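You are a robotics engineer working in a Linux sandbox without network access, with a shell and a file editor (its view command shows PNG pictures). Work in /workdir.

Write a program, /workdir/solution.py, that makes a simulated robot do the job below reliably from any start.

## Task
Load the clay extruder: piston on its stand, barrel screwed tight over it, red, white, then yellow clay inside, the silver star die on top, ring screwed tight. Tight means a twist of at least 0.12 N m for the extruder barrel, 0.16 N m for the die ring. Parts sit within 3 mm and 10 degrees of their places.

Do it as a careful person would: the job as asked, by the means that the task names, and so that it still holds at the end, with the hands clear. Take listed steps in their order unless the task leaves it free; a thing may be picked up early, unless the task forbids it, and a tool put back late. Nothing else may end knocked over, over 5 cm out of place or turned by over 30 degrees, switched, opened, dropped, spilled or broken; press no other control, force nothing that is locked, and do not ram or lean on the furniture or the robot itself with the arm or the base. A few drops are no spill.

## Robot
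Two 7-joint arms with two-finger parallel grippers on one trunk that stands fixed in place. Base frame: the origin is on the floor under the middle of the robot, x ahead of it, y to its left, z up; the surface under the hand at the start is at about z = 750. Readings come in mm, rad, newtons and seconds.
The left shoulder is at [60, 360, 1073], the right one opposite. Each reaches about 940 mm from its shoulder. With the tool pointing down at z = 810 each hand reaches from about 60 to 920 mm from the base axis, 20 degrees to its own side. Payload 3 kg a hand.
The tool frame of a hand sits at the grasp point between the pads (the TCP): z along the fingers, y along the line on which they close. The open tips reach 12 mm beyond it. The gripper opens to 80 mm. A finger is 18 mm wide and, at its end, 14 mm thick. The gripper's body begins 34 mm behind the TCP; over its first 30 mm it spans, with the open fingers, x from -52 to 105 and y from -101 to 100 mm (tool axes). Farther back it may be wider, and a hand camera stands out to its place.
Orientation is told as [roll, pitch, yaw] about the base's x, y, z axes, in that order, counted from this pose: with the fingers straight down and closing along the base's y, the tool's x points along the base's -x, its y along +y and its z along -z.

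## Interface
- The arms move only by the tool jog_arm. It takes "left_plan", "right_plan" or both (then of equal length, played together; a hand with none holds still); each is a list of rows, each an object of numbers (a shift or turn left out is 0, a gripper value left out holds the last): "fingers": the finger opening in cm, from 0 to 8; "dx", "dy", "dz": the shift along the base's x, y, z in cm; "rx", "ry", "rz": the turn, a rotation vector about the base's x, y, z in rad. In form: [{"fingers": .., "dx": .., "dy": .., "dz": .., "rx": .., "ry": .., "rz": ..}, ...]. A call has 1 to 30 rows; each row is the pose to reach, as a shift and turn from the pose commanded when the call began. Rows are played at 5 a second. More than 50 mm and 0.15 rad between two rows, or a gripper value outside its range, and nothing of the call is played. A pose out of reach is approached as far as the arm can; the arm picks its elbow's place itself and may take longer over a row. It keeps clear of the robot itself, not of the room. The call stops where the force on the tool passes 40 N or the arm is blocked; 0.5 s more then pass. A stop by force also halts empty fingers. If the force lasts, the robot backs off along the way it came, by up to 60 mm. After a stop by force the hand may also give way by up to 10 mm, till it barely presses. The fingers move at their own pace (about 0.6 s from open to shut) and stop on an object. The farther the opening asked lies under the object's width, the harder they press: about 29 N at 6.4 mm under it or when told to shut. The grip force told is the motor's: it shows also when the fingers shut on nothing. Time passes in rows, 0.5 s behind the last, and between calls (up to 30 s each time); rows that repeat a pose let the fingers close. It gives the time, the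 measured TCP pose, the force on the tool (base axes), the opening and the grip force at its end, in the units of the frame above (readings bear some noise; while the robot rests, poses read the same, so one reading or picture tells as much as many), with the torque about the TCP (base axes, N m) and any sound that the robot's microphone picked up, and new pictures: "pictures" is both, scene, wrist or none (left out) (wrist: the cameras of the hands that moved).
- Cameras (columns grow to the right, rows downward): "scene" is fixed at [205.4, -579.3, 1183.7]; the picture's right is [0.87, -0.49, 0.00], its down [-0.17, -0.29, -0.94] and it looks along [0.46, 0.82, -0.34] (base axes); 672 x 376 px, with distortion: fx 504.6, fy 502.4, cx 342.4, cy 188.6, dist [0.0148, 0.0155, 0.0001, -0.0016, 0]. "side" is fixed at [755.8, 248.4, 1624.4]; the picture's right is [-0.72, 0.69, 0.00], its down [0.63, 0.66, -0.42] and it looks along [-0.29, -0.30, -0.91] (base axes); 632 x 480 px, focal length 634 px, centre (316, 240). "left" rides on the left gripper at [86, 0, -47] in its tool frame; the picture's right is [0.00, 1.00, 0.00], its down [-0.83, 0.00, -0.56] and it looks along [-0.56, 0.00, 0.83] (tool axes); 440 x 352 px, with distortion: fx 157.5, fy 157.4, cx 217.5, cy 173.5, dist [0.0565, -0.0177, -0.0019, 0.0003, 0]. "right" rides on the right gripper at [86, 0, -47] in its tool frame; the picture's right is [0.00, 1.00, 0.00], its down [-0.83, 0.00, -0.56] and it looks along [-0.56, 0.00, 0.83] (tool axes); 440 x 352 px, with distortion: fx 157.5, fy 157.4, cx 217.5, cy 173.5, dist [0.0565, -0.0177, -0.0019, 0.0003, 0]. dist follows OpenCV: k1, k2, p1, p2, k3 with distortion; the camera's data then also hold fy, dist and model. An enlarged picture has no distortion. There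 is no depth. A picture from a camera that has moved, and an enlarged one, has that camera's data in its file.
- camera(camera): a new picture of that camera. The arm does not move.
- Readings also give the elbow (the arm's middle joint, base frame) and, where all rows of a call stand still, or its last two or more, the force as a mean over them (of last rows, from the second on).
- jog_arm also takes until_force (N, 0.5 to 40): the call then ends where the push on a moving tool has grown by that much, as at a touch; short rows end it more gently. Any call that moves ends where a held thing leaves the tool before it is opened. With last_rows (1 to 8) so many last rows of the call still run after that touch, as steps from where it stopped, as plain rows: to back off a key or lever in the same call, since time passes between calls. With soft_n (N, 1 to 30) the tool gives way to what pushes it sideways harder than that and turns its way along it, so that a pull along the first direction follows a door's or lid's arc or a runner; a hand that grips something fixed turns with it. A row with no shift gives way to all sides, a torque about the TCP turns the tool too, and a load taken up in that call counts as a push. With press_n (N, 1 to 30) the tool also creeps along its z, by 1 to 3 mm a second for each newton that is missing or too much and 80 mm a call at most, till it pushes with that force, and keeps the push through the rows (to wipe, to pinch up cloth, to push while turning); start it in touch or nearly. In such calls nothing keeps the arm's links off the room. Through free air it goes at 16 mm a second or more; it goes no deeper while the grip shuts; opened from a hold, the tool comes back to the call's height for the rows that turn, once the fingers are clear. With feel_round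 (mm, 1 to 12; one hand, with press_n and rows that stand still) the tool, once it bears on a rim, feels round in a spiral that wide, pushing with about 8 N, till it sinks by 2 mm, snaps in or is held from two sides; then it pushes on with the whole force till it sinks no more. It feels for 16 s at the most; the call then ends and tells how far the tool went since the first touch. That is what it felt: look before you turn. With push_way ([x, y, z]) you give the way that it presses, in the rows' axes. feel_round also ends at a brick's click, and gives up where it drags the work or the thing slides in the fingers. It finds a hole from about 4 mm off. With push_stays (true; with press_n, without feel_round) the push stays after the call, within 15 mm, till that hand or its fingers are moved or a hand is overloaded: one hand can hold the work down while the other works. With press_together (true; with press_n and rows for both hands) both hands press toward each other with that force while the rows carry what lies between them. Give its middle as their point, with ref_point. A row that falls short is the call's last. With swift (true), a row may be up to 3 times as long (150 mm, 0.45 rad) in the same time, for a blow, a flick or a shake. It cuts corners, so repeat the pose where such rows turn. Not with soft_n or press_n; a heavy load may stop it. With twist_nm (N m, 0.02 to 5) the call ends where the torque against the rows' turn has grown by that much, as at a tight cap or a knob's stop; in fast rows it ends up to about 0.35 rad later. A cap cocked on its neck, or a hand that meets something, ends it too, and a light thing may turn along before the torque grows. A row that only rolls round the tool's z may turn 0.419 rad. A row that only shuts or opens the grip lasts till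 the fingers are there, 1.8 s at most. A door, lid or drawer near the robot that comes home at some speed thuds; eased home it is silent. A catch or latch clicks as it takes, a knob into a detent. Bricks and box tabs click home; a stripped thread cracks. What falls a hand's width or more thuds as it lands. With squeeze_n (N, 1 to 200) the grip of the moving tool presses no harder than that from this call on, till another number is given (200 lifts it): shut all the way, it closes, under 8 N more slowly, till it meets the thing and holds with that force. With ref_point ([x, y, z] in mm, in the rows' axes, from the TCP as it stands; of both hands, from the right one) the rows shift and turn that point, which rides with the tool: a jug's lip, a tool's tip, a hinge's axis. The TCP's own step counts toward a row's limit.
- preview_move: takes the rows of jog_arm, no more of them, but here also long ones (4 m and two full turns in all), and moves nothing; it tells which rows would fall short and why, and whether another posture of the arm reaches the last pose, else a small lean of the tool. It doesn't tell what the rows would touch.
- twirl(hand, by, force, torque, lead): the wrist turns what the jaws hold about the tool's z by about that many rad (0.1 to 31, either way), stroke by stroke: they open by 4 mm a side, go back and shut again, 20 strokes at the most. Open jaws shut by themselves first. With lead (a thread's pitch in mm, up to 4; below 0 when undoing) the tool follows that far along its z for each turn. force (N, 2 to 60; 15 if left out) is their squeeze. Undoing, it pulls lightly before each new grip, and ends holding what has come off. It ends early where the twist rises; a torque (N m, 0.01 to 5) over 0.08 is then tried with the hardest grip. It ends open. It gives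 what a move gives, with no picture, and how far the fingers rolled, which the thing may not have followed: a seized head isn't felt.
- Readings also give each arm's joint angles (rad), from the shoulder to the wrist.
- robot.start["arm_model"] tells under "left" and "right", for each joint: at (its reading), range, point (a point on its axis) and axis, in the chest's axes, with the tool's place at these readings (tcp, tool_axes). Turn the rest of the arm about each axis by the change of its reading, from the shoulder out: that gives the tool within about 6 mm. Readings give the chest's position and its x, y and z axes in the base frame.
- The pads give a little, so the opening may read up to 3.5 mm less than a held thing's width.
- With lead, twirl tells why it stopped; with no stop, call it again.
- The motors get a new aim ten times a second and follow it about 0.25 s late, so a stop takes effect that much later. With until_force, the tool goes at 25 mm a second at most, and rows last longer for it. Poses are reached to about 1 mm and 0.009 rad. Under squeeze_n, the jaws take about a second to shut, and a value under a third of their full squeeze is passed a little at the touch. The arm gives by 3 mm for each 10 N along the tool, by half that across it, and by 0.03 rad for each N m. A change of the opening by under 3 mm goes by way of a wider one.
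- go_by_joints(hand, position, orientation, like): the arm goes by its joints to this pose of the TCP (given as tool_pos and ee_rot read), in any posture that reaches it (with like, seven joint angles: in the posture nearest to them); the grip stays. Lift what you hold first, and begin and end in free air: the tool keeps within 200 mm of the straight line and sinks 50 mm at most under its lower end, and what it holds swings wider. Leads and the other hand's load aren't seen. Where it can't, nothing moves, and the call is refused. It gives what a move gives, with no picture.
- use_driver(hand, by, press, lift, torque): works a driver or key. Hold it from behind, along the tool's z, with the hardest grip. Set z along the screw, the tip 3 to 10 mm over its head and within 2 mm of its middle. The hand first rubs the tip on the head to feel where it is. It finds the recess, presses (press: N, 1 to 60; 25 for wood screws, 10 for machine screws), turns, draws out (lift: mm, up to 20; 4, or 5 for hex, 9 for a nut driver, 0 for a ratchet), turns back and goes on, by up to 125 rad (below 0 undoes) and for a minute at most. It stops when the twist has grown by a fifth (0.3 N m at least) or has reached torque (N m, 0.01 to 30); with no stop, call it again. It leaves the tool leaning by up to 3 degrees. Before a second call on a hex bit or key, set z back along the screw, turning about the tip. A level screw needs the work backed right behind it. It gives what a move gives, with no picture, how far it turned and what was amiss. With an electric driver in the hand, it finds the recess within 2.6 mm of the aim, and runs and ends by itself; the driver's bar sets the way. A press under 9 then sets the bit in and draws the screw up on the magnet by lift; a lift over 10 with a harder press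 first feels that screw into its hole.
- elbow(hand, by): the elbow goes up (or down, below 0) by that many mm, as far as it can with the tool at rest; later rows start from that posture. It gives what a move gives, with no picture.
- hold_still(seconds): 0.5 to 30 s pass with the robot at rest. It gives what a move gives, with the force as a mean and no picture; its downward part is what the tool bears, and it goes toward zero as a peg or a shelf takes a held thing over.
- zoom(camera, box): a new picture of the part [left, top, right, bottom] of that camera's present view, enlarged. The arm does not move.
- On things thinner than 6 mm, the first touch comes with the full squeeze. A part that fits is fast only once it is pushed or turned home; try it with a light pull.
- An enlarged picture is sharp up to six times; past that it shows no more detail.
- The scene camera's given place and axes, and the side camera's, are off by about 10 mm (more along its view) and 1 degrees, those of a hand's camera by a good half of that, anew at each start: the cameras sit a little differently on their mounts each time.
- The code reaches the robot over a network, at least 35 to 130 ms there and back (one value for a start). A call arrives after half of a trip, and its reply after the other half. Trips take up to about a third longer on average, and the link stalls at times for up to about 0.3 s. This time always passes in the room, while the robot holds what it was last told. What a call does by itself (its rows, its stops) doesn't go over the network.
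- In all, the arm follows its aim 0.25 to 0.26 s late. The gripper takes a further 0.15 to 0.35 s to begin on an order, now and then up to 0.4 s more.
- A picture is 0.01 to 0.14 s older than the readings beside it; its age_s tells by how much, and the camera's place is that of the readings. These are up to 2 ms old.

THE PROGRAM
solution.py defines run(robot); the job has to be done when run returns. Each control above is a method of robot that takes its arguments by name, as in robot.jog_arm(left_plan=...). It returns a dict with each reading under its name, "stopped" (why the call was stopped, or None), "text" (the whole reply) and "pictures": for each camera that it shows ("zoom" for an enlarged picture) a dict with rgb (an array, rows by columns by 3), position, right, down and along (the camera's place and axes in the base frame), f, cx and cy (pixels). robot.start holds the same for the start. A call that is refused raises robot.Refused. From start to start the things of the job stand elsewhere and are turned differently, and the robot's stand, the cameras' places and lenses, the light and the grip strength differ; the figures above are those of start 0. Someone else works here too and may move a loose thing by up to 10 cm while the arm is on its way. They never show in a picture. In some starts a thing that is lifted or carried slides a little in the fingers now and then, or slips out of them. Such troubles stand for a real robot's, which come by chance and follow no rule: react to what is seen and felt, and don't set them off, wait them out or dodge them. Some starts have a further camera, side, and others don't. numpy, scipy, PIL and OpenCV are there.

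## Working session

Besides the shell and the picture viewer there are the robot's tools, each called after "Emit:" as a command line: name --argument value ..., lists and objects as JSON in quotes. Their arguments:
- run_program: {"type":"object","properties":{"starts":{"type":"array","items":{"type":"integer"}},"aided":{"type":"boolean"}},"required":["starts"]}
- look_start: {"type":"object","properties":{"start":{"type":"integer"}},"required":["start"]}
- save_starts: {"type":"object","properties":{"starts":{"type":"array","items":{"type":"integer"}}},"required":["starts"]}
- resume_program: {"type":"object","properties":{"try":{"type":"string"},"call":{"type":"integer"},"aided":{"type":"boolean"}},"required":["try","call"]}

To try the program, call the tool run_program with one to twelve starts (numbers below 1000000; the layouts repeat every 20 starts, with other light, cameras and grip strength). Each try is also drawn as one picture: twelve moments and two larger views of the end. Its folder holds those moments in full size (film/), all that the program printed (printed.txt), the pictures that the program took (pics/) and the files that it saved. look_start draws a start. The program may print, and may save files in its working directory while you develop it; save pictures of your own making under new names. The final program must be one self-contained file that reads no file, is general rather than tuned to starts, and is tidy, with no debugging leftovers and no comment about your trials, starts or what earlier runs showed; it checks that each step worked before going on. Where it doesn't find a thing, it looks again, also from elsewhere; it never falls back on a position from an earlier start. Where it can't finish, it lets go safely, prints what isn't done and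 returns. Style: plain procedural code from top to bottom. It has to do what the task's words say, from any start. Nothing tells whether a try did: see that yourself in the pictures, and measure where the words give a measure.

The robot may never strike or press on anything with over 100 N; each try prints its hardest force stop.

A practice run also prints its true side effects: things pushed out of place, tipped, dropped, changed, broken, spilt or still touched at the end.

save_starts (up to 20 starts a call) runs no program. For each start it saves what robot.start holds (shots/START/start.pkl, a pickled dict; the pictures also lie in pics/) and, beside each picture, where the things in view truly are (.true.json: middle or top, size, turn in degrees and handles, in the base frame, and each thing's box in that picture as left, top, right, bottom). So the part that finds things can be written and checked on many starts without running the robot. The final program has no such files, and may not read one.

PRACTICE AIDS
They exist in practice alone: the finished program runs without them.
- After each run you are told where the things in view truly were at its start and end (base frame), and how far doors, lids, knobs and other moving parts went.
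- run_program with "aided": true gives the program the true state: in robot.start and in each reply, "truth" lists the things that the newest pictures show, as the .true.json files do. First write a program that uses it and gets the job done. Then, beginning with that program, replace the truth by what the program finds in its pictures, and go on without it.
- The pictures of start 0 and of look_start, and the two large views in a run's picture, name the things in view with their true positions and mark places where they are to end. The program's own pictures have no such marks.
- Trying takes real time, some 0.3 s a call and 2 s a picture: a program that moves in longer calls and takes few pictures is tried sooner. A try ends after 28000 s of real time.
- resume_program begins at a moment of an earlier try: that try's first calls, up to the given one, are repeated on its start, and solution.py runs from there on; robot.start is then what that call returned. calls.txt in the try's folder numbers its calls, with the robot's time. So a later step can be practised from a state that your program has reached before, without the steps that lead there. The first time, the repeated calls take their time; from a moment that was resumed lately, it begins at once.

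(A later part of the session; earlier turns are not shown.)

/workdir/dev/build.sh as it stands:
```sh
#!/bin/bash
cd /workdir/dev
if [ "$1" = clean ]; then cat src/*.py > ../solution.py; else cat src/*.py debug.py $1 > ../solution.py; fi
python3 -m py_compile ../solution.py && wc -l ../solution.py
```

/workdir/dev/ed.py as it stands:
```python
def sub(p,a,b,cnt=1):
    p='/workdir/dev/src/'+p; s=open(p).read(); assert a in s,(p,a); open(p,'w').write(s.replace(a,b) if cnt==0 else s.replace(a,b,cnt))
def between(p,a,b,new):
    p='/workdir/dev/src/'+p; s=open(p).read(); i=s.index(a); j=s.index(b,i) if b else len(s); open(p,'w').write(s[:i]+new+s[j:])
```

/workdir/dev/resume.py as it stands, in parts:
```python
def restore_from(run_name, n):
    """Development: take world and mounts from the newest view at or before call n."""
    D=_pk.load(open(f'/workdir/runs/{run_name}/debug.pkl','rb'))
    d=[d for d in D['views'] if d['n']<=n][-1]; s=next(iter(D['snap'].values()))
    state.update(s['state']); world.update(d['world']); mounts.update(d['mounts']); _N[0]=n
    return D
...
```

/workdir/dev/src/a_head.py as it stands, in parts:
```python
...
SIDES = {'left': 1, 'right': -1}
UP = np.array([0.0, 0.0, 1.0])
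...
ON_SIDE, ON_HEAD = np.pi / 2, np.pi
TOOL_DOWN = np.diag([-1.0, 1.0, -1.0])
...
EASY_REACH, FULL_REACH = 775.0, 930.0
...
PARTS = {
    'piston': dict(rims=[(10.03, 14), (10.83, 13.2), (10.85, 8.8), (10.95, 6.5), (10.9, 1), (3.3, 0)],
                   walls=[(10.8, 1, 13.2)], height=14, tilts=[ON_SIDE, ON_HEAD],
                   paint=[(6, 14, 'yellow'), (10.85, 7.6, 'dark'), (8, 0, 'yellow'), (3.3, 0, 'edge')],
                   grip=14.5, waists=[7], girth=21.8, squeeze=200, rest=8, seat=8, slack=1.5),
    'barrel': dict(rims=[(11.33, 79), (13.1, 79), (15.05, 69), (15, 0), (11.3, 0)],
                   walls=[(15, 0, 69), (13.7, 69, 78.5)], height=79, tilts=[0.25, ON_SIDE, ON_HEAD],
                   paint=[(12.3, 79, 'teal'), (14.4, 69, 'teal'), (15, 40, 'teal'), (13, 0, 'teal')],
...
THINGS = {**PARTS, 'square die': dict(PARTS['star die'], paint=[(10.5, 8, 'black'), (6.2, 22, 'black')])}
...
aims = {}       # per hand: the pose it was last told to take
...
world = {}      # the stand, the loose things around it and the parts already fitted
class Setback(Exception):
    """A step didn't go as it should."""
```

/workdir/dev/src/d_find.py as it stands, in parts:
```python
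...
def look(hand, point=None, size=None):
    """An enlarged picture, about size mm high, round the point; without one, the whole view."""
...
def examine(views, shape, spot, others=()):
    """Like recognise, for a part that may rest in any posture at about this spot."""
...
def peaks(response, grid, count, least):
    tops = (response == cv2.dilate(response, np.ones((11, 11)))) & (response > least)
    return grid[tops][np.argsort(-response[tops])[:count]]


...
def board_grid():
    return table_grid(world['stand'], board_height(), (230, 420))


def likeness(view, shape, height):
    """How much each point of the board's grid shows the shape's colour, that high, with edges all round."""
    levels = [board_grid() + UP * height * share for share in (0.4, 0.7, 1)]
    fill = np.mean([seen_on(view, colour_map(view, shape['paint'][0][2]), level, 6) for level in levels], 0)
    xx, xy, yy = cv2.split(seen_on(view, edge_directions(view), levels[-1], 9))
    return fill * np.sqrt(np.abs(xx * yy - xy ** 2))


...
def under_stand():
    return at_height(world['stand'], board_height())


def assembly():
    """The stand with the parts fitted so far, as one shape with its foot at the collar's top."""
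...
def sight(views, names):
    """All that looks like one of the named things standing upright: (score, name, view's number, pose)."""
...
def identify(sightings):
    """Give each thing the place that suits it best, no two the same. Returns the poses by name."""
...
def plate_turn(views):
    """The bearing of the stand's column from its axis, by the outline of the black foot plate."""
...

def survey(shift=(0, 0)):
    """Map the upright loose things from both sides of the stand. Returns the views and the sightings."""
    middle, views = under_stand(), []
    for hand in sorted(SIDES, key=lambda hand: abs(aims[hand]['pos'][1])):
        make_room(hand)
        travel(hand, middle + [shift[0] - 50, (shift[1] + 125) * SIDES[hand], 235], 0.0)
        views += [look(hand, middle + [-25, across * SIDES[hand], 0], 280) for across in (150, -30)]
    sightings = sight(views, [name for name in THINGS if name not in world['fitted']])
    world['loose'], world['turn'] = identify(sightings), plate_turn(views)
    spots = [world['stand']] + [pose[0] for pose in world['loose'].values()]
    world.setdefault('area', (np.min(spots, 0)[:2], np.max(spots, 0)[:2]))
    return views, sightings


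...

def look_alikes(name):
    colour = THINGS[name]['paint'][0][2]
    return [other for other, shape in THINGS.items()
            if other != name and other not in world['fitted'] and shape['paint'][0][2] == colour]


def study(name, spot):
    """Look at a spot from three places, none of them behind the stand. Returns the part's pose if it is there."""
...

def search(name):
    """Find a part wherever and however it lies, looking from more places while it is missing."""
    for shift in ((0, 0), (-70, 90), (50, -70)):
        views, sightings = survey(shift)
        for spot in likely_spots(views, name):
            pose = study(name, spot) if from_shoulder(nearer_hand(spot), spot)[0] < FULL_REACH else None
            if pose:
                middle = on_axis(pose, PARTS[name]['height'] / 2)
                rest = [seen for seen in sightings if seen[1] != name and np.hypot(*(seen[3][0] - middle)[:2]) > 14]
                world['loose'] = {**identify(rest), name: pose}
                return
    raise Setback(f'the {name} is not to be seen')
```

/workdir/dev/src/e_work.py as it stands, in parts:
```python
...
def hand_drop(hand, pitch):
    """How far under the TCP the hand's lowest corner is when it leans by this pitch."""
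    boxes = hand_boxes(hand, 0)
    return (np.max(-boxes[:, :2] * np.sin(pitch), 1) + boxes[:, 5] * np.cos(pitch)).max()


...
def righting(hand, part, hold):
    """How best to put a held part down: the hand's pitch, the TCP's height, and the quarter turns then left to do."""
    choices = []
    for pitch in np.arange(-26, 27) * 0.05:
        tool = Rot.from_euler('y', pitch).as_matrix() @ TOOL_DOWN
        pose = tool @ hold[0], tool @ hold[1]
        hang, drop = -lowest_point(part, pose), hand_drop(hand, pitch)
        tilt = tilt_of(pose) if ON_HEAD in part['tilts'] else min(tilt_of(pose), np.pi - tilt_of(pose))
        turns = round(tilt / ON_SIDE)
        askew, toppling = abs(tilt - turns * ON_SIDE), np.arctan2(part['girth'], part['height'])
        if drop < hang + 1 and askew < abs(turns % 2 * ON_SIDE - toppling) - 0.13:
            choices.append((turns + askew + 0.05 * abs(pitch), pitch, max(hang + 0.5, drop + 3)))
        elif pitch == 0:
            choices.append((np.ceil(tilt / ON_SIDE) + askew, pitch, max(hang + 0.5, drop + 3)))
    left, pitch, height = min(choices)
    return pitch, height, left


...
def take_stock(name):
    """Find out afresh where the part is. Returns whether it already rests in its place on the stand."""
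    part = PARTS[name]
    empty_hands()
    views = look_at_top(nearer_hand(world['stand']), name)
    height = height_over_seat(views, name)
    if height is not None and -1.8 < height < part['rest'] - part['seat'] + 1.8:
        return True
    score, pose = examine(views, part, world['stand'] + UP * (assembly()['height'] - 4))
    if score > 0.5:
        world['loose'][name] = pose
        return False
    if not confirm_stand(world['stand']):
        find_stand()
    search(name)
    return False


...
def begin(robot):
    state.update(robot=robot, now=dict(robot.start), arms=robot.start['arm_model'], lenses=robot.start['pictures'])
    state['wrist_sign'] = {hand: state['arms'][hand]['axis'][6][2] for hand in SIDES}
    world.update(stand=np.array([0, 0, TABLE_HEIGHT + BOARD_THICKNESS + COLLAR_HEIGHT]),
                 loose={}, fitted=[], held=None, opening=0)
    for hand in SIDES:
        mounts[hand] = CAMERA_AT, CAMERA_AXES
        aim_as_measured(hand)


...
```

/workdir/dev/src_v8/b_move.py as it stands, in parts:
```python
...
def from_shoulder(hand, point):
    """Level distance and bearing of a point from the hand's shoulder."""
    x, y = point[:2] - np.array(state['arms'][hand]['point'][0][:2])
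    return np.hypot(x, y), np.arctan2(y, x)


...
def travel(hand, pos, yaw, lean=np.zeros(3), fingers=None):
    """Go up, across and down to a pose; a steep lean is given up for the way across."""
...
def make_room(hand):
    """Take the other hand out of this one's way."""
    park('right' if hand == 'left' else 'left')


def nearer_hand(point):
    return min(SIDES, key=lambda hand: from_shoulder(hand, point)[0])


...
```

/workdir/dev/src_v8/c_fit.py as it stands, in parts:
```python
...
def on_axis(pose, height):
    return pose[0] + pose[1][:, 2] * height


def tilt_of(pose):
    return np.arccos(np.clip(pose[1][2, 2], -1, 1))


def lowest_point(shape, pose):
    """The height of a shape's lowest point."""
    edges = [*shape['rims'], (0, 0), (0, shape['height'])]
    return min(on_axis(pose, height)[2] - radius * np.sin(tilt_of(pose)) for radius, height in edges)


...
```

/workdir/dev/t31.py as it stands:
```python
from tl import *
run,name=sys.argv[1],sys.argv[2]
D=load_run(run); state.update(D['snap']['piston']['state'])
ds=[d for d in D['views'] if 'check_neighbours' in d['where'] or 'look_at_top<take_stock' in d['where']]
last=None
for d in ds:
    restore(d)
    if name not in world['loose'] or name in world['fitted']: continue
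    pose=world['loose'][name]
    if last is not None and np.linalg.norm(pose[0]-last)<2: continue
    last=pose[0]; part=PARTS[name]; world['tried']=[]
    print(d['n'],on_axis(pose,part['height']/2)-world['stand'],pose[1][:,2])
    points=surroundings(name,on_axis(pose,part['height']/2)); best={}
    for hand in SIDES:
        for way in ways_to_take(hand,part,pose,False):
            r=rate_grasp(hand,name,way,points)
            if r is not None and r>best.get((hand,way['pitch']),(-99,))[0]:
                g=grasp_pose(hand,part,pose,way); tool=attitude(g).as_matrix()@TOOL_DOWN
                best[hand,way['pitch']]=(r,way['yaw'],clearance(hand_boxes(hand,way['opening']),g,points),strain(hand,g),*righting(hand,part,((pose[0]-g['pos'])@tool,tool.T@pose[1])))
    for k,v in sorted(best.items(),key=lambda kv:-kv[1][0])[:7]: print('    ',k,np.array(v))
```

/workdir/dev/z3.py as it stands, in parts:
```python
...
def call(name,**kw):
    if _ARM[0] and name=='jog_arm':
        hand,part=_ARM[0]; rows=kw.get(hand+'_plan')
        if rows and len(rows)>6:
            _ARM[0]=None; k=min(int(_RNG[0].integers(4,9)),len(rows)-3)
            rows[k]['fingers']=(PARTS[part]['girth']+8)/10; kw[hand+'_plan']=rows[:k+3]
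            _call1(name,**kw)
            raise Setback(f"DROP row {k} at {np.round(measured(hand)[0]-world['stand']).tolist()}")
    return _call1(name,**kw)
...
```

```bash
cd /workdir/dev; python3 - <<'E'
from ed import *
sub('a_head.py',"tilts=[0.25, ON_SIDE, ON_HEAD]","tilts=[ON_SIDE, ON_HEAD]")
sub('e_work.py','''    score, pose = examine(views, part, world['stand'] + UP * (assembly()['height'] - 4))
''','''    perched = dict(part, tilts=[0.25, *part['tilts']])
    score, pose = examine(views, perched, world['stand'] + UP * (assembly()['height'] - 4))
''')
between('e_work.py',"    choices = []\n    for pitch in np.arange(-26, 27)","    left, pitch, height = min(choices)",
'''    choices, toppling = [], np.arctan2(part['girth'], part['height'])
    for pitch in np.arange(-26, 27) * 0.05:
        tool = Rot.from_euler('y', pitch).as_matrix() @ TOOL_DOWN
        pose = tool @ hold[0], tool @ hold[1]
        hang, drop = -lowest_point(part, pose), hand_drop(hand, pitch)
        tilt = tilt_of(pose) if ON_HEAD in part['tilts'] else min(tilt_of(pose), np.pi - tilt_of(pose))
        askew, settled = min((abs(tilt - settled), settled) for settled in (0, *part['tilts']))
        may_topple = askew + 0.13 > (toppling if settled in (0, ON_HEAD) else ON_SIDE - toppling)
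        if drop < hang + 1 or pitch == 0:
            left = settled / ON_SIDE + askew + may_topple + 0.05 * abs(pitch)
            choices.append((left, pitch, max(hang + 0.5, drop + 3)))
''')
between('d_find.py',"def survey(","def look_alikes",
'''def look_round(ahead, outward):
    """Two pictures of the table from each side of the stand, so many mm farther ahead and outward than its middle."""
    views = []
    for hand in sorted(SIDES, key=lambda hand: abs(aims[hand]['pos'][1])):
        middle = under_stand() + [ahead, outward * SIDES[hand], 0]
        make_room(hand)
        travel(hand, middle + [-50, 125 * SIDES[hand], 235], 0.0)
        views += [look(hand, middle + [-25, across * SIDES[hand], 0], 280) for across in (150, -30)]
    return views


def survey():
    """Map the upright loose things. Returns the views and the sightings."""
    views = look_round(0, 0)
    sightings = sight(views, [name for name in THINGS if name not in world['fitted']])
    world['loose'], world['turn'] = identify(sightings), plate_turn(views)
    spots = [world['stand']] + [pose[0] for pose in world['loose'].values()]
    world.setdefault('area', (np.min(spots, 0)[:2], np.max(spots, 0)[:2]))
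    return views, sightings


def likely_spots(views, name):
    """Where the part may lie: where it seems to stand, then where its colour shows and nothing else stands."""
    part, loose = PARTS[name], world['loose']
    responses = [likeness(view, part, min(part['height'], part['girth'])) for view in views]
    response = np.sqrt(np.maximum(*responses[:2]) * np.maximum(*responses[2:])) + 0.1 * np.max(responses, 0)
    known = [world['stand']] + [pose[0] for pose in loose.values()]
    spots = [spot for spot in peaks(response, board_grid(), 30, 0.002)
             if np.linalg.norm((known - spot)[:, :2], axis=1).min() > 18
             and from_shoulder(nearer_hand(spot), spot)[0] < FULL_REACH]
    spots.sort(key=lambda spot: sum(np.linalg.norm(spot - vain) < 25 for vain in world['studied']))
    return [loose[other][0] for other in [name] if other in loose] + spots[:3] + [
        loose[other][0] for other in look_alikes(name) if other in loose]


''')
between('d_find.py',"def search(name):","    raise Setback(f'the {name} is not to be seen')",
'''def search(name):
    """Find a part wherever and however it lies, looking from more places while it is missing."""
    views, sightings = survey()
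    for shift in (None, (-70, 90), (50, -70), (50, 120)):
        for spot in likely_spots(look_round(*shift) if shift else views, name):
            pose = study(name, spot)
            if pose:
                middle = on_axis(pose, PARTS[name]['height'] / 2)
                rest = [seen for seen in sightings if seen[1] != name and np.hypot(*(seen[3][0] - middle)[:2]) > 14]
                world['loose'], world['studied'] = {**identify(rest), name: pose}, []
                return
            world['studied'].append(spot)
''')
sub('e_work.py',"loose={}, fitted=[], held=None, opening=0)","loose={}, fitted=[], studied=[], held=None, opening=0)")
E
sed -i "s/world.update(d\['world'\]); mounts/world.update(d['world']); world.setdefault('studied',[]); mounts/" resume.py
python3 t31.py 037_start220 piston | head -30; awk 'length>120' src/*.py
```

```text
34 [ 41.13  84.68 -78.  ] [ 0. -0.  1.]
     ('left', 0) [ 0.19 -1.56  0.94  0.    0.   15.5   0.  ]
     ('left', -0.2) [-0.13 -2.06  1.    0.   -0.2  17.14  0.01]
     ('left', -0.42) [-0.58 -1.66  1.    0.   -0.4  18.21  0.04]
     ('left', 0.2) [-0.85 -2.26  0.28  0.    0.2  17.14  0.01]
     ('left', 0.6) [-1.14  1.34  0.9   0.    0.6  18.68  0.03]
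     ('left', 0.4) [-1.36  0.84  0.26  0.    0.4  18.21  0.02]
     ('right', 0.2) [-5.55 -1.13  0.11  4.33  0.2  17.14  0.01]
63 [ 29.47 114.2  -79.33] [-0.01  0.02 -1.  ]
     ('left', 0.6) [-2.1   1.18  0.86  0.   -0.55 25.08  1.43]
     ('left', -0.42) [-2.24 -0.92  0.68  0.26  0.9  22.    1.28]
     ('left', 0) [-2.74 -2.22  1.    0.    0.   15.5   2.02]
     ('left', 0.2) [-2.75 -2.22  1.    0.    0.2  17.14  2.03]
     ('left', -0.2) [-2.75 -2.22  1.    0.   -0.2  17.14  2.03]
     ('right', 0.6) [-2.82  2.81  0.19  0.   -0.55 25.08  1.44]
     ('left', 0.4) [-2.86  0.88  1.    0.    0.4  18.21  2.04]
105 [-61.76 -31.8  -77.45] [-0.01 -0.03 -1.  ]
     ('right', 0) [-3.58  3.02  0.17  0.    0.   15.5   2.03]
     ('left', 0) [-3.6  -3.27  0.17  0.    0.   15.5   2.03]
136 [-87.84 -65.37 -77.45] [ 0.02 -0.04 -1.  ]
     ('right', -0.42) [-1.56  1.39  0.99  0.    0.9  22.    1.26]
     ('left', -0.42) [-1.69  1.07  1.    0.    0.9  22.    1.27]
     ('right', 0.6) [-1.85 -1.21  1.    0.   -0.55 25.08  1.41]
     ('left', 0.6) [-1.98 -2.63  0.88  0.   -0.55 25.08  1.44]
     ('right', -0.2) [-2.7   1.69  1.    0.   -0.25 17.46  2.03]
     ('right', 0) [-2.76  0.99  0.98  0.    0.   15.5   2.04]
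     ('left', 0.4) [-2.78 -2.23  1.    0.    0.4  18.21  2.06]
166 [-83.7  -72.08 -73.32] [-0.59  0.8   0.03]
     ('left', 0.4) [-1.5  -2.51  0.74  0.    0.   18.23  1.03]
     ('left', -0.42) [-1.52  0.63  0.8   0.    0.   18.37  1.02]
```

```bash
cd /workdir/dev; sed -i 's/integers(4,9)/integers(3,7)/' z3.py; ./build.sh z3.py; rm -rf src_v8; cp -r src src_v8
```

```text
1389 ../solution.py
```

Emit:
run_program --starts '[220,226,227,228,229,230,231,232,233,234]' --aided true

```text
start 220: the program ran to its end; ended at 688 s after 359 calls; force stops 0; side effects: none; picture: runs/038_start220/film.png
truly, at the start (base frame, mm): piston middle [739.0, 104.0, 766.0], turned 81.0 degrees; clay slug middle [601.0, 109.0, 767.0], turned -100.0 degrees; clay slug middle [594.0, -111.0, 767.0], turned -56.0 degrees; clay slug middle [664.0, 182.0, 767.0], turned -147.0 degrees; star die middle [698.0, -138.0, 770.0], turned -134.0 degrees; extruder barrel middle [597.0, 32.0, 798.0], turned -24.0 degrees; die ring middle [599.0, 188.0, 766.0], turned -43.0 degrees; square die middle [635.0, -148.0, 770.0], turned -90.0 degrees; extruder stand middle [705.0, 20.0, 809.0], turned -90.0 degrees; clay work board middle [670.0, 20.0, 754.0], turned -90.0 degrees; scale power key middle [781.0, -324.0, 772.0], slid to -0.0 (shut 0.0, open 2.0); notebook middle [615.0, 385.0, 756.0], turned 7.0 degrees; scale tare key middle [778.0, -418.0, 772.0], slid to -0.0 (shut 0.0, open 2.0)
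truly, at the end (base frame, mm): piston middle [702.0, 19.0, 859.0], turned 81.0 degrees; clay slug middle [702.0, 19.0, 874.0], turned -117.0 degrees; clay slug middle [702.0, 18.0, 890.0], turned -62.0 degrees; clay slug middle [702.0, 19.0, 906.0], turned -146.0 degrees; star die middle [702.0, 19.0, 928.0], turned -105.0 degrees; extruder barrel middle [702.0, 19.0, 884.0], turned 117.0 degrees; die ring middle [702.0, 19.0, 922.0], turned -31.0 degrees; notebook middle [615.0, 385.0, 756.0], turned 7.0 degrees; scale tare key middle [778.0, -418.0, 772.0], slid to -0.0 (shut 0.0, open 2.0); scale power key middle [781.0, -324.0, 772.0], slid to -0.0 (shut 0.0, open 2.0); square die middle [636.0, -148.0, 770.0], turned -90.0 degrees; unbaked clay toadstool middle [850.0, 400.0, 782.0], turned -70.0 degrees; digital scale middle [848.0, -373.0, 762.0], turned -92.0 degrees; baking tile middle [850.0, 400.0, 753.0], turned -87.0 degrees; catalyst bottle cap middle [900.0, -545.0, 854.0], turned -105.0 degrees
truly, parts that move: scale power key slides from 0 (shut) to 2 (open) mm: -0 at the start, -0 to -0 on the way, -0 at the end; scale tare key slides from 0 (shut) to 2 (open) mm: -0 at the start, -0 to -0 on the way, -0 at the end; top pedestal drawer slides from 0 (shut) to 455 (open) mm: 0 at the start, 0 to 0 on the way, 0 at the end
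[41 67.3] Setback with the piston: DROP row 3 at [24.0, 50.0, 65.0]
[89 147.3] Setback with the barrel: DROP row 3 at [0.0, -2.0, 107.0]
[245 457.9] Setback with the star die: DROP row 5 at [-1.0, -38.0, 128.0]
[297 555.1] Setback with the ring: DROP row 4 at [-62.0, 100.0, 146.0]
[358 683.1] The extruder is loaded.

start 226: the program ran to its end; ended at 731 s after 387 calls; force stops 0; side effects: none; picture: runs/038_start226/film.png
truly, at the start (base frame, mm): piston middle [683.0, -246.0, 766.0], turned -39.0 degrees; clay slug middle [606.0, -141.0, 767.0], turned -127.0 degrees; clay slug middle [682.0, -195.0, 767.0], turned 69.0 degrees; clay slug middle [600.0, 42.0, 767.0], turned 8.0 degrees; star die middle [618.0, -28.0, 770.0], turned 69.0 degrees; extruder barrel middle [675.0, 31.0, 798.0], turned 40.0 degrees; die ring middle [635.0, 93.0, 766.0], turned 143.0 degrees; notebook middle [615.0, 285.0, 756.0], turned 7.0 degrees; square die middle [635.0, -248.0, 770.0], turned -90.0 degrees; extruder stand middle [705.0, -80.0, 809.0], turned -90.0 degrees; clay work board middle [670.0, -80.0, 754.0], turned -90.0 degrees; unbaked clay toadstool middle [850.0, 300.0, 782.0], turned -70.0 degrees; microfibre cloth middle [865.0, 118.0, 761.0], its own corners [[789.0, 201.0, 753.0], [785.0, 191.0, 759.0], [773.0, 186.0, 762.0], [795.0, 202.0, 770.0]], 27% lying open
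truly, at the end (base frame, mm): piston middle [700.0, -79.0, 859.0], turned -68.0 degrees; clay slug middle [701.0, -79.0, 874.0], turned -105.0 degrees; clay slug middle [699.0, -79.0, 890.0], turned 72.0 degrees; clay slug middle [700.0, -79.0, 906.0], turned 9.0 degrees; star die middle [700.0, -79.0, 928.0], turned -14.0 degrees; extruder barrel middle [700.0, -79.0, 884.0], turned 163.0 degrees; die ring middle [700.0, -79.0, 922.0], turned 99.0 degrees; notebook middle [615.0, 285.0, 756.0], turned 7.0 degrees; square die middle [635.0, -248.0, 770.0], turned -90.0 degrees; scale power key middle [781.0, -424.0, 772.0], slid to -0.0 (shut 0.0, open 2.0); scale tare key middle [778.0, -518.0, 772.0], slid to -0.0 (shut 0.0, open 2.0); unbaked clay toadstool middle [850.0, 300.0, 782.0], turned -70.0 degrees; digital scale middle [848.0, -473.0, 762.0], turned -92.0 degrees; baking tile middle [850.0, 300.0, 753.0], turned -87.0 degrees; extruder stand middle [705.0, -79.0, 809.0], turned -90.0 degrees
truly, parts that move: top pedestal drawer slides from 0 (shut) to 455 (open) mm: 0 at the start, 0 to 0 on the way, 0 at the end; scale power key slides from 0 (shut) to 2 (open) mm: -0 at the start, -0 to -0 on the way, -0 at the end; scale tare key slides from 0 (shut) to 2 (open) mm: -0 at the start, -0 to -0 on the way, -0 at the end; middle pedestal drawer slides from 0 (shut) to 455 (open) mm: 0 at the start, 0 to 0 on the way, 0 at the end
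[42 70.5] Setback with the piston: DROP row 6 at [-1.0, 1.0, 55.0]
[93 154.5] Setback with the barrel: DROP row 5 at [-0.0, 1.0, 100.0]
[247 446.7] Setback with the star die: DROP row 5 at [1.0, -1.0, 126.0]
[326 603.5] Setback with the ring: DROP row 5 at [-27.0, 70.0, 146.0]
[386 726.9] The extruder is loaded.

start 227: the program ran to its end; ended at 559 s after 298 calls; force stops 0; side effects: none; picture: runs/038_start227/film.png
truly, at the start (base frame, mm): piston middle [678.0, 191.0, 766.0], turned -101.0 degrees; clay slug middle [625.0, -22.0, 767.0], turned 25.0 degrees; clay slug middle [742.0, -72.0, 767.0], turned -111.0 degrees; clay slug middle [696.0, -142.0, 767.0], turned 35.0 degrees; star die middle [628.0, 66.0, 770.0], turned 162.0 degrees; extruder barrel middle [660.0, -82.0, 798.0], turned 36.0 degrees; die ring middle [619.0, 188.0, 766.0], turned 25.0 degrees; square die middle [635.0, -148.0, 770.0], turned -90.0 degrees; notebook middle [615.0, 385.0, 756.0], turned 7.0 degrees; extruder stand middle [705.0, 20.0, 809.0], turned -90.0 degrees; scale power key middle [781.0, -324.0, 772.0], slid to -0.0 (shut 0.0, open 2.0); clay work board middle [670.0, 20.0, 754.0], turned -90.0 degrees; unbaked clay toadstool middle [850.0, 400.0, 782.0], turned -70.0 degrees; scale tare key middle [778.0, -418.0, 772.0], slid to -0.0 (shut 0.0, open 2.0); baking tile middle [850.0, 400.0, 753.0], turned -87.0 degrees; digital scale middle [848.0, -373.0, 762.0], turned -92.0 degrees
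truly, at the end (base frame, mm): piston middle [699.0, 19.0, 859.0], turned -88.0 degrees; clay slug middle [699.0, 20.0, 874.0], turned 123.0 degrees; clay slug middle [699.0, 19.0, 890.0], turned -112.0 degrees; clay slug middle [700.0, 19.0, 906.0], turned 31.0 degrees; star die middle [699.0, 19.0, 928.0], turned 8.0 degrees; extruder barrel middle [699.0, 19.0, 884.0], turned 38.0 degrees; die ring middle [699.0, 19.0, 922.0], turned -23.0 degrees; notebook middle [615.0, 385.0, 756.0], turned 7.0 degrees; scale tare key middle [778.0, -418.0, 772.0], slid to -0.0 (shut 0.0, open 2.0); scale power key middle [781.0, -324.0, 772.0], slid to -0.0 (shut 0.0, open 2.0); square die middle [635.0, -148.0, 770.0], turned -90.0 degrees; unbaked clay toadstool middle [850.0, 400.0, 782.0], turned -70.0 degrees; digital scale middle [848.0, -373.0, 762.0], turned -92.0 degrees; baking tile middle [850.0, 400.0, 753.0], turned -87.0 degrees; catalyst bottle cap middle [900.0, -545.0, 854.0], turned -105.0 degrees
truly, parts that move: scale power key slides from 0 (shut) to 2 (open) mm: -0 at the start, -0 to -0 on the way, -0 at the end; scale tare key slides from 0 (shut) to 2 (open) mm: -0 at the start, -0 to -0 on the way, -0 at the end; top pedestal drawer slides from 0 (shut) to 455 (open) mm: 0 at the start, 0 to 0 on the way, 0 at the end
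[41 68.5] Setback with the piston: DROP row 3 at [-11.0, 88.0, 66.0]
[92 161.7] Setback with the barrel: DROP row 5 at [-1.0, 2.0, 101.0]
[186 328.3] Setback with the star die: DROP row 6 at [-47.0, 30.0, 129.0]
[237 424.6] Setback with the ring: DROP row 3 at [-63.0, 136.0, 144.0]
[297 554.7] The extruder is loaded.

start 228: the program ran to its end; ended at 466 s after 234 calls; force stops 0; side effects: ex piston on the floor; picture: runs/038_start228/film.png
truly, at the start (base frame, mm): piston middle [593.0, 76.0, 766.0], turned -132.0 degrees; clay slug middle [725.0, -135.0, 767.0], turned -90.0 degrees; clay slug middle [624.0, -86.0, 767.0], turned 104.0 degrees; clay slug middle [595.0, -219.0, 767.0], turned -59.0 degrees; star die middle [742.0, -189.0, 770.0], turned 144.0 degrees; extruder barrel middle [729.0, 95.0, 798.0], turned -22.0 degrees; die ring middle [607.0, -19.0, 766.0], turned -155.0 degrees; square die middle [635.0, -198.0, 770.0], turned -90.0 degrees; notebook middle [615.0, 335.0, 756.0], turned 7.0 degrees; extruder stand middle [705.0, -30.0, 809.0], turned -90.0 degrees; scale power key middle [781.0, -374.0, 772.0], slid to -0.0 (shut 0.0, open 2.0); clay work board middle [670.0, -30.0, 754.0], turned -90.0 degrees
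truly, at the end (base frame, mm): piston middle [594.0, 413.0, 7.0], turned -126.0 degrees; clay slug middle [725.0, -135.0, 767.0], turned -90.0 degrees; clay slug middle [624.0, -86.0, 767.0], turned 104.0 degrees; clay slug middle [595.0, -219.0, 767.0], turned -59.0 degrees; star die middle [742.0, -189.0, 770.0], turned 144.0 degrees; extruder barrel middle [729.0, 95.0, 798.0], turned -22.0 degrees; die ring middle [607.0, -19.0, 766.0], turned -155.0 degrees; notebook middle [615.0, 335.0, 756.0], turned 7.0 degrees; square die middle [635.0, -198.0, 770.0], turned -90.0 degrees; scale power key middle [781.0, -374.0, 772.0], slid to -0.0 (shut 0.0, open 2.0); scale tare key middle [778.0, -468.0, 772.0], slid to -0.0 (shut 0.0, open 2.0); unbaked clay toadstool middle [850.0, 350.0, 782.0], turned -70.0 degrees; digital scale middle [848.0, -423.0, 762.0], turned -92.0 degrees; baking tile middle [850.0, 350.0, 753.0], turned -87.0 degrees
truly, parts that move: scale power key slides from 0 (shut) to 2 (open) mm: -0 at the start, -0 to -0 on the way, -0 at the end; top pedestal drawer slides from 0 (shut) to 455 (open) mm: 0 at the start, 0 to 0 on the way, 0 at the end; scale tare key slides from 0 (shut) to 2 (open) mm: -0 at the start, -0 to -0 on the way, -0 at the end
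[42 73.5] Setback with the piston: DROP row 6 at [-1.0, -0.0, 55.0]
[107 201.5] Setback with the piston: the piston is not to be seen
[170 329.1] Setback with the piston: the piston is not to be seen
[233 454.7] GIVE UP the piston is not to be seen

start 229: the program ran to its end; ended at 869 s after 426 calls; force stops 0; side effects: none; picture: runs/038_start229/film.png
truly, at the start (base frame, mm): piston middle [685.0, -162.0, 766.0], turned -71.0 degrees; clay slug middle [729.0, 141.0, 767.0], turned -3.0 degrees; clay slug middle [683.0, -110.0, 767.0], turned -87.0 degrees; clay slug middle [598.0, -10.0, 767.0], turned 124.0 degrees; star die middle [630.0, -95.0, 770.0], turned 35.0 degrees; extruder barrel middle [602.0, 53.0, 798.0], turned 20.0 degrees; die ring middle [618.0, 200.0, 766.0], turned -115.0 degrees; square die middle [635.0, -148.0, 770.0], turned -90.0 degrees; notebook middle [615.0, 385.0, 756.0], turned 7.0 degrees; extruder stand middle [705.0, 20.0, 809.0], turned -90.0 degrees; clay work board middle [670.0, 20.0, 754.0], turned -90.0 degrees; scale power key middle [781.0, -324.0, 772.0], slid to -0.0 (shut 0.0, open 2.0); scale tare key middle [778.0, -418.0, 772.0], slid to -0.0 (shut 0.0, open 2.0); microfibre cloth middle [865.0, 218.0, 761.0], its own corners [[789.0, 301.0, 753.0], [785.0, 291.0, 759.0], [773.0, 286.0, 762.0], [795.0, 302.0, 770.0]], 27% lying open; unbaked clay toadstool middle [850.0, 400.0, 782.0], turned -70.0 degrees; digital scale middle [848.0, -373.0, 762.0], turned -92.0 degrees
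truly, at the end (base frame, mm): piston middle [700.0, 18.0, 859.0], turned 153.0 degrees; clay slug middle [700.0, 17.0, 874.0], turned -4.0 degrees; clay slug middle [700.0, 18.0, 890.0], turned -74.0 degrees; clay slug middle [700.0, 18.0, 906.0], turned 126.0 degrees; star die middle [700.0, 18.0, 928.0], turned 74.0 degrees; extruder barrel middle [700.0, 18.0, 884.0], turned -165.0 degrees; die ring middle [700.0, 18.0, 922.0], turned -159.0 degrees; notebook middle [615.0, 385.0, 756.0], turned 7.0 degrees; scale tare key middle [778.0, -418.0, 772.0], slid to -0.0 (shut 0.0, open 2.0); scale power key middle [781.0, -324.0, 772.0], slid to -0.0 (shut 0.0, open 2.0); square die middle [635.0, -149.0, 770.0], turned -90.0 degrees; unbaked clay toadstool middle [850.0, 400.0, 782.0], turned -70.0 degrees; digital scale middle [848.0, -373.0, 762.0], turned -92.0 degrees; baking tile middle [850.0, 400.0, 753.0], turned -87.0 degrees; catalyst bottle cap middle [900.0, -545.0, 854.0], turned -105.0 degrees
truly, parts that move: scale power key slides from 0 (shut) to 2 (open) mm: -0 at the start, -0 to -0 on the way, -0 at the end; scale tare key slides from 0 (shut) to 2 (open) mm: -0 at the start, -0 to -0 on the way, -0 at the end; top pedestal drawer slides from 0 (shut) to 455 (open) mm: 0 at the start, 0 to 0 on the way, 0 at the end
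[42 72.3] Setback with the piston: DROP row 6 at [-5.0, -0.0, 65.0]
[156 325.3] Setback with the barrel: DROP row 3 at [-1.0, -2.0, 109.0]
[311 633.5] Setback with the star die: DROP row 4 at [-23.0, -35.0, 129.0]
[362 730.0] Setback with the ring: DROP row 4 at [-49.0, 111.0, 148.0]
[425 864.1] The extruder is loaded.

start 230: the program ran to its end; ended at 671 s after 309 calls; force stops 0; side effects: none; picture: runs/038_start230/film.png
truly, at the start (base frame, mm): piston middle [612.0, 28.0, 766.0], turned 115.0 degrees; clay slug middle [600.0, 88.0, 767.0], turned -79.0 degrees; clay slug middle [664.0, -93.0, 767.0], turned -172.0 degrees; clay slug middle [604.0, -16.0, 767.0], turned 17.0 degrees; star die middle [700.0, -148.0, 770.0], turned -90.0 degrees; extruder barrel middle [665.0, 132.0, 798.0], turned 93.0 degrees; die ring middle [609.0, 195.0, 766.0], turned 97.0 degrees; notebook middle [615.0, 385.0, 756.0], turned 7.0 degrees; extruder stand middle [705.0, 20.0, 809.0], turned -90.0 degrees; square die middle [635.0, -148.0, 770.0], turned -90.0 degrees; clay work board middle [670.0, 20.0, 754.0], turned -90.0 degrees; microfibre cloth middle [865.0, 218.0, 761.0], its own corners [[789.0, 301.0, 753.0], [785.0, 291.0, 759.0], [773.0, 286.0, 762.0], [795.0, 302.0, 770.0]], 27% lying open; unbaked clay toadstool middle [850.0, 400.0, 782.0], turned -70.0 degrees; scale power key middle [781.0, -324.0, 772.0], slid to -0.0 (shut 0.0, open 2.0)
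truly, at the end (base frame, mm): piston middle [690.0, 109.0, 770.0], turned 178.0 degrees; clay slug middle [600.0, 88.0, 767.0], turned -79.0 degrees; clay slug middle [664.0, -93.0, 767.0], turned -172.0 degrees; clay slug middle [604.0, -16.0, 767.0], turned 17.0 degrees; star die middle [700.0, -148.0, 770.0], turned -90.0 degrees; extruder barrel middle [665.0, 132.0, 798.0], turned 93.0 degrees; die ring middle [609.0, 195.0, 766.0], turned 97.0 degrees; notebook middle [615.0, 385.0, 756.0], turned 7.0 degrees; scale tare key middle [778.0, -418.0, 772.0], slid to -0.0 (shut 0.0, open 2.0); scale power key middle [781.0, -324.0, 772.0], slid to -0.0 (shut 0.0, open 2.0); square die middle [635.0, -148.0, 770.0], turned -90.0 degrees; unbaked clay toadstool middle [850.0, 400.0, 782.0], turned -70.0 degrees; digital scale middle [848.0, -373.0, 762.0], turned -92.0 degrees; baking tile middle [850.0, 400.0, 753.0], turned -87.0 degrees; catalyst bottle cap middle [900.0, -545.0, 854.0], turned -105.0 degrees
truly, parts that move: scale power key slides from 0 (shut) to 2 (open) mm: -0 at the start, -0 to -0 on the way, -0 at the end; scale tare key slides from 0 (shut) to 2 (open) mm: -0 at the start, -0 to -0 on the way, -0 at the end; top pedestal drawer slides from 0 (shut) to 455 (open) mm: 0 at the start, 0 to 0 on the way, 0 at the end
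[41 71.4] Setback with the piston: DROP row 6 at [0.0, 1.0, 53.0]
[129 262.6] Setback with the piston: the piston is not to be seen
[218 468.0] Setback with the piston: the piston is not to be seen
[308 660.9] GIVE UP the piston is not to be seen

start 231: the program ran to its end; ended at 657 s after 334 calls; force stops 0; side effects: none; picture: runs/038_start231/film.png
truly, at the start (base frame, mm): piston middle [620.0, 75.0, 766.0], turned -90.0 degrees; clay slug middle [598.0, -119.0, 767.0], turned -127.0 degrees; clay slug middle [610.0, -67.0, 767.0], turned -132.0 degrees; clay slug middle [709.0, -211.0, 767.0], turned -45.0 degrees; star die middle [618.0, 6.0, 770.0], turned -166.0 degrees; extruder barrel middle [733.0, 76.0, 798.0], turned 45.0 degrees; die ring middle [625.0, 119.0, 766.0], turned -2.0 degrees; square die middle [635.0, -198.0, 770.0], turned -90.0 degrees; notebook middle [615.0, 335.0, 756.0], turned 7.0 degrees; scale power key middle [781.0, -374.0, 772.0], slid to -0.0 (shut 0.0, open 2.0); extruder stand middle [705.0, -30.0, 809.0], turned -90.0 degrees; unbaked clay toadstool middle [850.0, 350.0, 782.0], turned -70.0 degrees; clay work board middle [670.0, -30.0, 754.0], turned -90.0 degrees; baking tile middle [850.0, 350.0, 753.0], turned -87.0 degrees; scale tare key middle [778.0, -468.0, 772.0], slid to -0.0 (shut 0.0, open 2.0); microfibre cloth middle [865.0, 168.0, 761.0], its own corners [[789.0, 251.0, 753.0], [785.0, 241.0, 759.0], [773.0, 236.0, 762.0], [795.0, 252.0, 770.0]], 27% lying open
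truly, at the end (base frame, mm): piston middle [703.0, -31.0, 859.0], turned -29.0 degrees; clay slug middle [702.0, -30.0, 874.0], turned -107.0 degrees; clay slug middle [702.0, -32.0, 890.0], turned -169.0 degrees; clay slug middle [702.0, -30.0, 906.0], turned -42.0 degrees; star die middle [703.0, -31.0, 928.0], turned 127.0 degrees; extruder barrel middle [702.0, -31.0, 884.0], turned 13.0 degrees; die ring middle [702.0, -31.0, 922.0], turned -46.0 degrees; notebook middle [615.0, 335.0, 756.0], turned 7.0 degrees; square die middle [636.0, -198.0, 770.0], turned -90.0 degrees; scale power key middle [781.0, -374.0, 772.0], slid to -0.0 (shut 0.0, open 2.0); scale tare key middle [778.0, -468.0, 772.0], slid to -0.0 (shut 0.0, open 2.0); unbaked clay toadstool middle [850.0, 350.0, 782.0], turned -70.0 degrees; digital scale middle [848.0, -423.0, 762.0], turned -92.0 degrees; baking tile middle [850.0, 350.0, 753.0], turned -87.0 degrees
truly, parts that move: scale power key slides from 0 (shut) to 2 (open) mm: -0 at the start, -0 to -0 on the way, -0 at the end; scale tare key slides from 0 (shut) to 2 (open) mm: -0 at the start, -0 to -0 on the way, -0 at the end; top pedestal drawer slides from 0 (shut) to 455 (open) mm: 0 at the start, 0 to 0 on the way, 0 at the end
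[42 74.8] Setback with the piston: DROP row 4 at [-2.0, 6.0, 67.0]
[94 173.8] Setback with the barrel: DROP row 3 at [-2.0, 1.0, 106.0]
[217 407.3] Setback with the star die: DROP row 3 at [-52.0, 23.0, 130.0]
[269 509.8] Setback with the ring: DROP row 5 at [-19.0, 40.0, 144.0]
[333 652.6] The extruder is loaded.

start 232: the program ran to its end; ended at 1506 s after 671 calls; force stops 0; side effects: none; picture: runs/038_start232/film.png
truly, at the start (base frame, mm): piston middle [629.0, 89.0, 766.0], turned 6.0 degrees; clay slug middle [608.0, -34.0, 767.0], turned -65.0 degrees; clay slug middle [599.0, -103.0, 767.0], turned 167.0 degrees; clay slug middle [622.0, 53.0, 767.0], turned 175.0 degrees; star die middle [738.0, -150.0, 770.0], turned -70.0 degrees; extruder barrel middle [741.0, 83.0, 798.0], turned -170.0 degrees; die ring middle [658.0, -132.0, 766.0], turned 94.0 degrees; square die middle [635.0, -198.0, 770.0], turned -90.0 degrees; notebook middle [615.0, 335.0, 756.0], turned 7.0 degrees; scale power key middle [781.0, -374.0, 772.0], slid to -0.0 (shut 0.0, open 2.0); scale tare key middle [778.0, -467.0, 772.0], slid to -0.0 (shut 0.0, open 2.0); digital scale middle [849.0, -423.0, 762.0], turned -92.0 degrees; clay work board middle [670.0, -30.0, 754.0], turned -90.0 degrees; extruder stand middle [705.0, -30.0, 809.0], turned -90.0 degrees; microfibre cloth middle [865.0, 168.0, 761.0], its own corners [[789.0, 251.0, 753.0], [785.0, 241.0, 759.0], [773.0, 236.0, 762.0], [795.0, 252.0, 770.0]], 27% lying open; unbaked clay toadstool middle [850.0, 350.0, 782.0], turned -70.0 degrees
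truly, at the end (base frame, mm): piston middle [700.0, -29.0, 859.0], turned -92.0 degrees; clay slug middle [700.0, -29.0, 874.0], turned -87.0 degrees; clay slug middle [701.0, -29.0, 890.0], turned -159.0 degrees; clay slug middle [701.0, -30.0, 906.0], turned 147.0 degrees; star die middle [716.0, -113.0, 770.0], turned 41.0 degrees; extruder barrel middle [700.0, -29.0, 884.0], turned 20.0 degrees; die ring middle [658.0, -132.0, 766.0], turned 94.0 degrees; notebook middle [615.0, 335.0, 756.0], turned 7.0 degrees; square die middle [635.0, -198.0, 770.0], turned -90.0 degrees; scale power key middle [781.0, -374.0, 772.0], slid to -0.0 (shut 0.0, open 2.0); scale tare key middle [778.0, -467.0, 772.0], slid to -0.0 (shut 0.0, open 2.0); unbaked clay toadstool middle [850.0, 350.0, 782.0], turned -70.0 degrees; digital scale middle [849.0, -423.0, 762.0], turned -92.0 degrees; baking tile middle [850.0, 350.0, 753.0], turned -87.0 degrees
truly, parts that move: scale power key slides from 0 (shut) to 2 (open) mm: -0 at the start, -0 to -0 on the way, -0 at the end; scale tare key slides from 0 (shut) to 2 (open) mm: -0 at the start, -0 to -0 on the way, -0 at the end; top pedestal drawer slides from 0 (shut) to 455 (open) mm: 0 at the start, 0 to 0 on the way, 0 at the end; dial turns from 0 (shut) to 355 (open) degrees: 0 at the start, 0 to 0 on the way, 0 at the end
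[42 69.8] Setback with the piston: DROP row 4 at [-17.0, 33.0, 63.0]
[94 170.7] Setback with the barrel: DROP row 5 at [1.0, 0.0, 99.0]
[249 477.6] Setback with the star die: DROP row 5 at [0.0, 1.0, 131.0]
[387 801.3] Setback with the star die: the star die is not to be seen
[528 1135.0] Setback with the star die: the star die is not to be seen
[670 1491.1] GIVE UP the star die is not to be seen

start 233: the program ran to its end; ended at 844 s after 419 calls; force stops 0; side effects: none; picture: runs/038_start233/film.png
truly, at the start (base frame, mm): piston middle [716.0, 44.0, 766.0], turned -139.0 degrees; clay slug middle [746.0, -196.0, 767.0], turned 115.0 degrees; clay slug middle [670.0, -198.0, 767.0], turned 134.0 degrees; clay slug middle [614.0, 67.0, 767.0], turned 20.0 degrees; star die middle [620.0, -184.0, 770.0], turned 60.0 degrees; extruder barrel middle [597.0, -117.0, 798.0], turned -57.0 degrees; die ring middle [611.0, -17.0, 766.0], turned 104.0 degrees; square die middle [635.0, -248.0, 770.0], turned -90.0 degrees; scale power key middle [781.0, -424.0, 772.0], slid to -0.0 (shut 0.0, open 2.0); scale tare key middle [778.0, -518.0, 772.0], slid to -0.0 (shut 0.0, open 2.0); notebook middle [615.0, 285.0, 756.0], turned 7.0 degrees; extruder stand middle [705.0, -80.0, 809.0], turned -90.0 degrees; clay work board middle [670.0, -80.0, 754.0], turned -90.0 degrees; digital scale middle [848.0, -473.0, 762.0], turned -92.0 degrees; microfibre cloth middle [865.0, 118.0, 761.0], its own corners [[789.0, 201.0, 753.0], [785.0, 191.0, 759.0], [773.0, 186.0, 762.0], [795.0, 202.0, 770.0]], 27% lying open; unbaked clay toadstool middle [850.0, 300.0, 782.0], turned -70.0 degrees
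truly, at the end (base frame, mm): piston middle [697.0, -74.0, 859.0], turned -41.0 degrees; clay slug middle [697.0, -75.0, 874.0], turned 115.0 degrees; clay slug middle [697.0, -74.0, 890.0], turned 135.0 degrees; clay slug middle [697.0, -74.0, 906.0], turned 25.0 degrees; star die middle [696.0, -74.0, 928.0], turned 97.0 degrees; extruder barrel middle [696.0, -74.0, 884.0], turned -6.0 degrees; die ring middle [696.0, -74.0, 922.0], turned 34.0 degrees; notebook middle [615.0, 285.0, 756.0], turned 7.0 degrees; square die middle [635.0, -247.0, 770.0], turned -90.0 degrees; scale power key middle [781.0, -424.0, 772.0], slid to -0.0 (shut 0.0, open 2.0); scale tare key middle [778.0, -518.0, 772.0], slid to -0.0 (shut 0.0, open 2.0); unbaked clay toadstool middle [850.0, 300.0, 782.0], turned -70.0 degrees; digital scale middle [848.0, -473.0, 762.0], turned -92.0 degrees; baking tile middle [850.0, 300.0, 753.0], turned -87.0 degrees
truly, parts that move: scale power key slides from 0 (shut) to 2 (open) mm: -0 at the start, -0 to -0 on the way, -0 at the end; scale tare key slides from 0 (shut) to 2 (open) mm: -0 at the start, -0 to -0 on the way, -0 at the end; top pedestal drawer slides from 0 (shut) to 455 (open) mm: 0 at the start, 0 to 0 on the way, 0 at the end; dial turns from 0 (shut) to 355 (open) degrees: 0 at the start, 0 to 0 on the way, 0 at the end
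[41 70.2] Setback with the piston: DROP row 5 at [0.0, -3.0, 56.0]
[119 229.8] Setback with the barrel: DROP row 4 at [1.0, 2.0, 97.0]
[310 628.6] Setback with the star die: DROP row 3 at [-54.0, -70.0, 128.0]
[357 707.2] Setback with the ring: DROP row 3 at [-61.0, 39.0, 144.0]
[418 839.6] The extruder is loaded.

start 234: the program ran to its end; ended at 611 s after 320 calls; force stops 0; side effects: none; picture: runs/038_start234/film.png
truly, at the start (base frame, mm): piston middle [740.0, 208.0, 766.0], turned -93.0 degrees; clay slug middle [675.0, 136.0, 767.0], turned 4.0 degrees; clay slug middle [741.0, -153.0, 767.0], turned -158.0 degrees; clay slug middle [636.0, -92.0, 767.0], turned -153.0 degrees; star die middle [679.0, -161.0, 770.0], turned 158.0 degrees; extruder barrel middle [600.0, 181.0, 798.0], turned 121.0 degrees; die ring middle [598.0, -27.0, 766.0], turned 99.0 degrees; extruder stand middle [705.0, 20.0, 809.0], turned -90.0 degrees; clay work board middle [670.0, 20.0, 754.0], turned -90.0 degrees; scale power key middle [781.0, -324.0, 772.0], slid to -0.0 (shut 0.0, open 2.0); square die middle [635.0, -148.0, 770.0], turned -90.0 degrees; scale tare key middle [778.0, -418.0, 772.0], slid to -0.0 (shut 0.0, open 2.0); notebook middle [615.0, 385.0, 756.0], turned 7.0 degrees; digital scale middle [848.0, -373.0, 762.0], turned -92.0 degrees; catalyst bottle cap middle [900.0, -545.0, 854.0], turned -105.0 degrees; microfibre cloth middle [865.0, 218.0, 761.0], its own corners [[789.0, 301.0, 753.0], [785.0, 291.0, 759.0], [773.0, 286.0, 762.0], [795.0, 302.0, 770.0]], 27% lying open
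truly, at the end (base frame, mm): piston middle [700.0, 20.0, 859.0], turned -66.0 degrees; clay slug middle [700.0, 21.0, 874.0], turned -5.0 degrees; clay slug middle [700.0, 21.0, 890.0], turned -152.0 degrees; clay slug middle [700.0, 20.0, 906.0], turned -143.0 degrees; star die middle [700.0, 20.0, 928.0], turned 120.0 degrees; extruder barrel middle [700.0, 20.0, 884.0], turned -153.0 degrees; die ring middle [700.0, 20.0, 922.0], turned 134.0 degrees; notebook middle [615.0, 385.0, 756.0], turned 7.0 degrees; scale tare key middle [778.0, -418.0, 772.0], slid to -0.0 (shut 0.0, open 2.0); scale power key middle [781.0, -324.0, 772.0], slid to -0.0 (shut 0.0, open 2.0); square die middle [635.0, -148.0, 770.0], turned -90.0 degrees; unbaked clay toadstool middle [850.0, 400.0, 782.0], turned -70.0 degrees; baking tile middle [850.0, 400.0, 753.0], turned -87.0 degrees; digital scale middle [848.0, -373.0, 762.0], turned -92.0 degrees; catalyst bottle cap middle [900.0, -545.0, 854.0], turned -105.0 degrees
truly, parts that move: scale power key slides from 0 (shut) to 2 (open) mm: -0 at the start, -0 to -0 on the way, -0 at the end; scale tare key slides from 0 (shut) to 2 (open) mm: -0 at the start, -0 to -0 on the way, -0 at the end; top pedestal drawer slides from 0 (shut) to 455 (open) mm: 0 at the start, 0 to 0 on the way, 0 at the end; dial turns from 0 (shut) to 355 (open) degrees: 0 at the start, 0 to 0 on the way, 0 at the end
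[41 70.4] Setback with the piston: DROP row 3 at [23.0, 112.0, 69.0]
[90 155.8] Setback with the barrel: DROP row 5 at [-3.0, 1.0, 103.0]
[212 381.8] Setback with the star die: DROP row 3 at [-16.0, -143.0, 130.0]
[259 473.7] Setback with the ring: DROP row 3 at [-75.0, -36.0, 144.0]
[319 606.5] The extruder is loaded.
```

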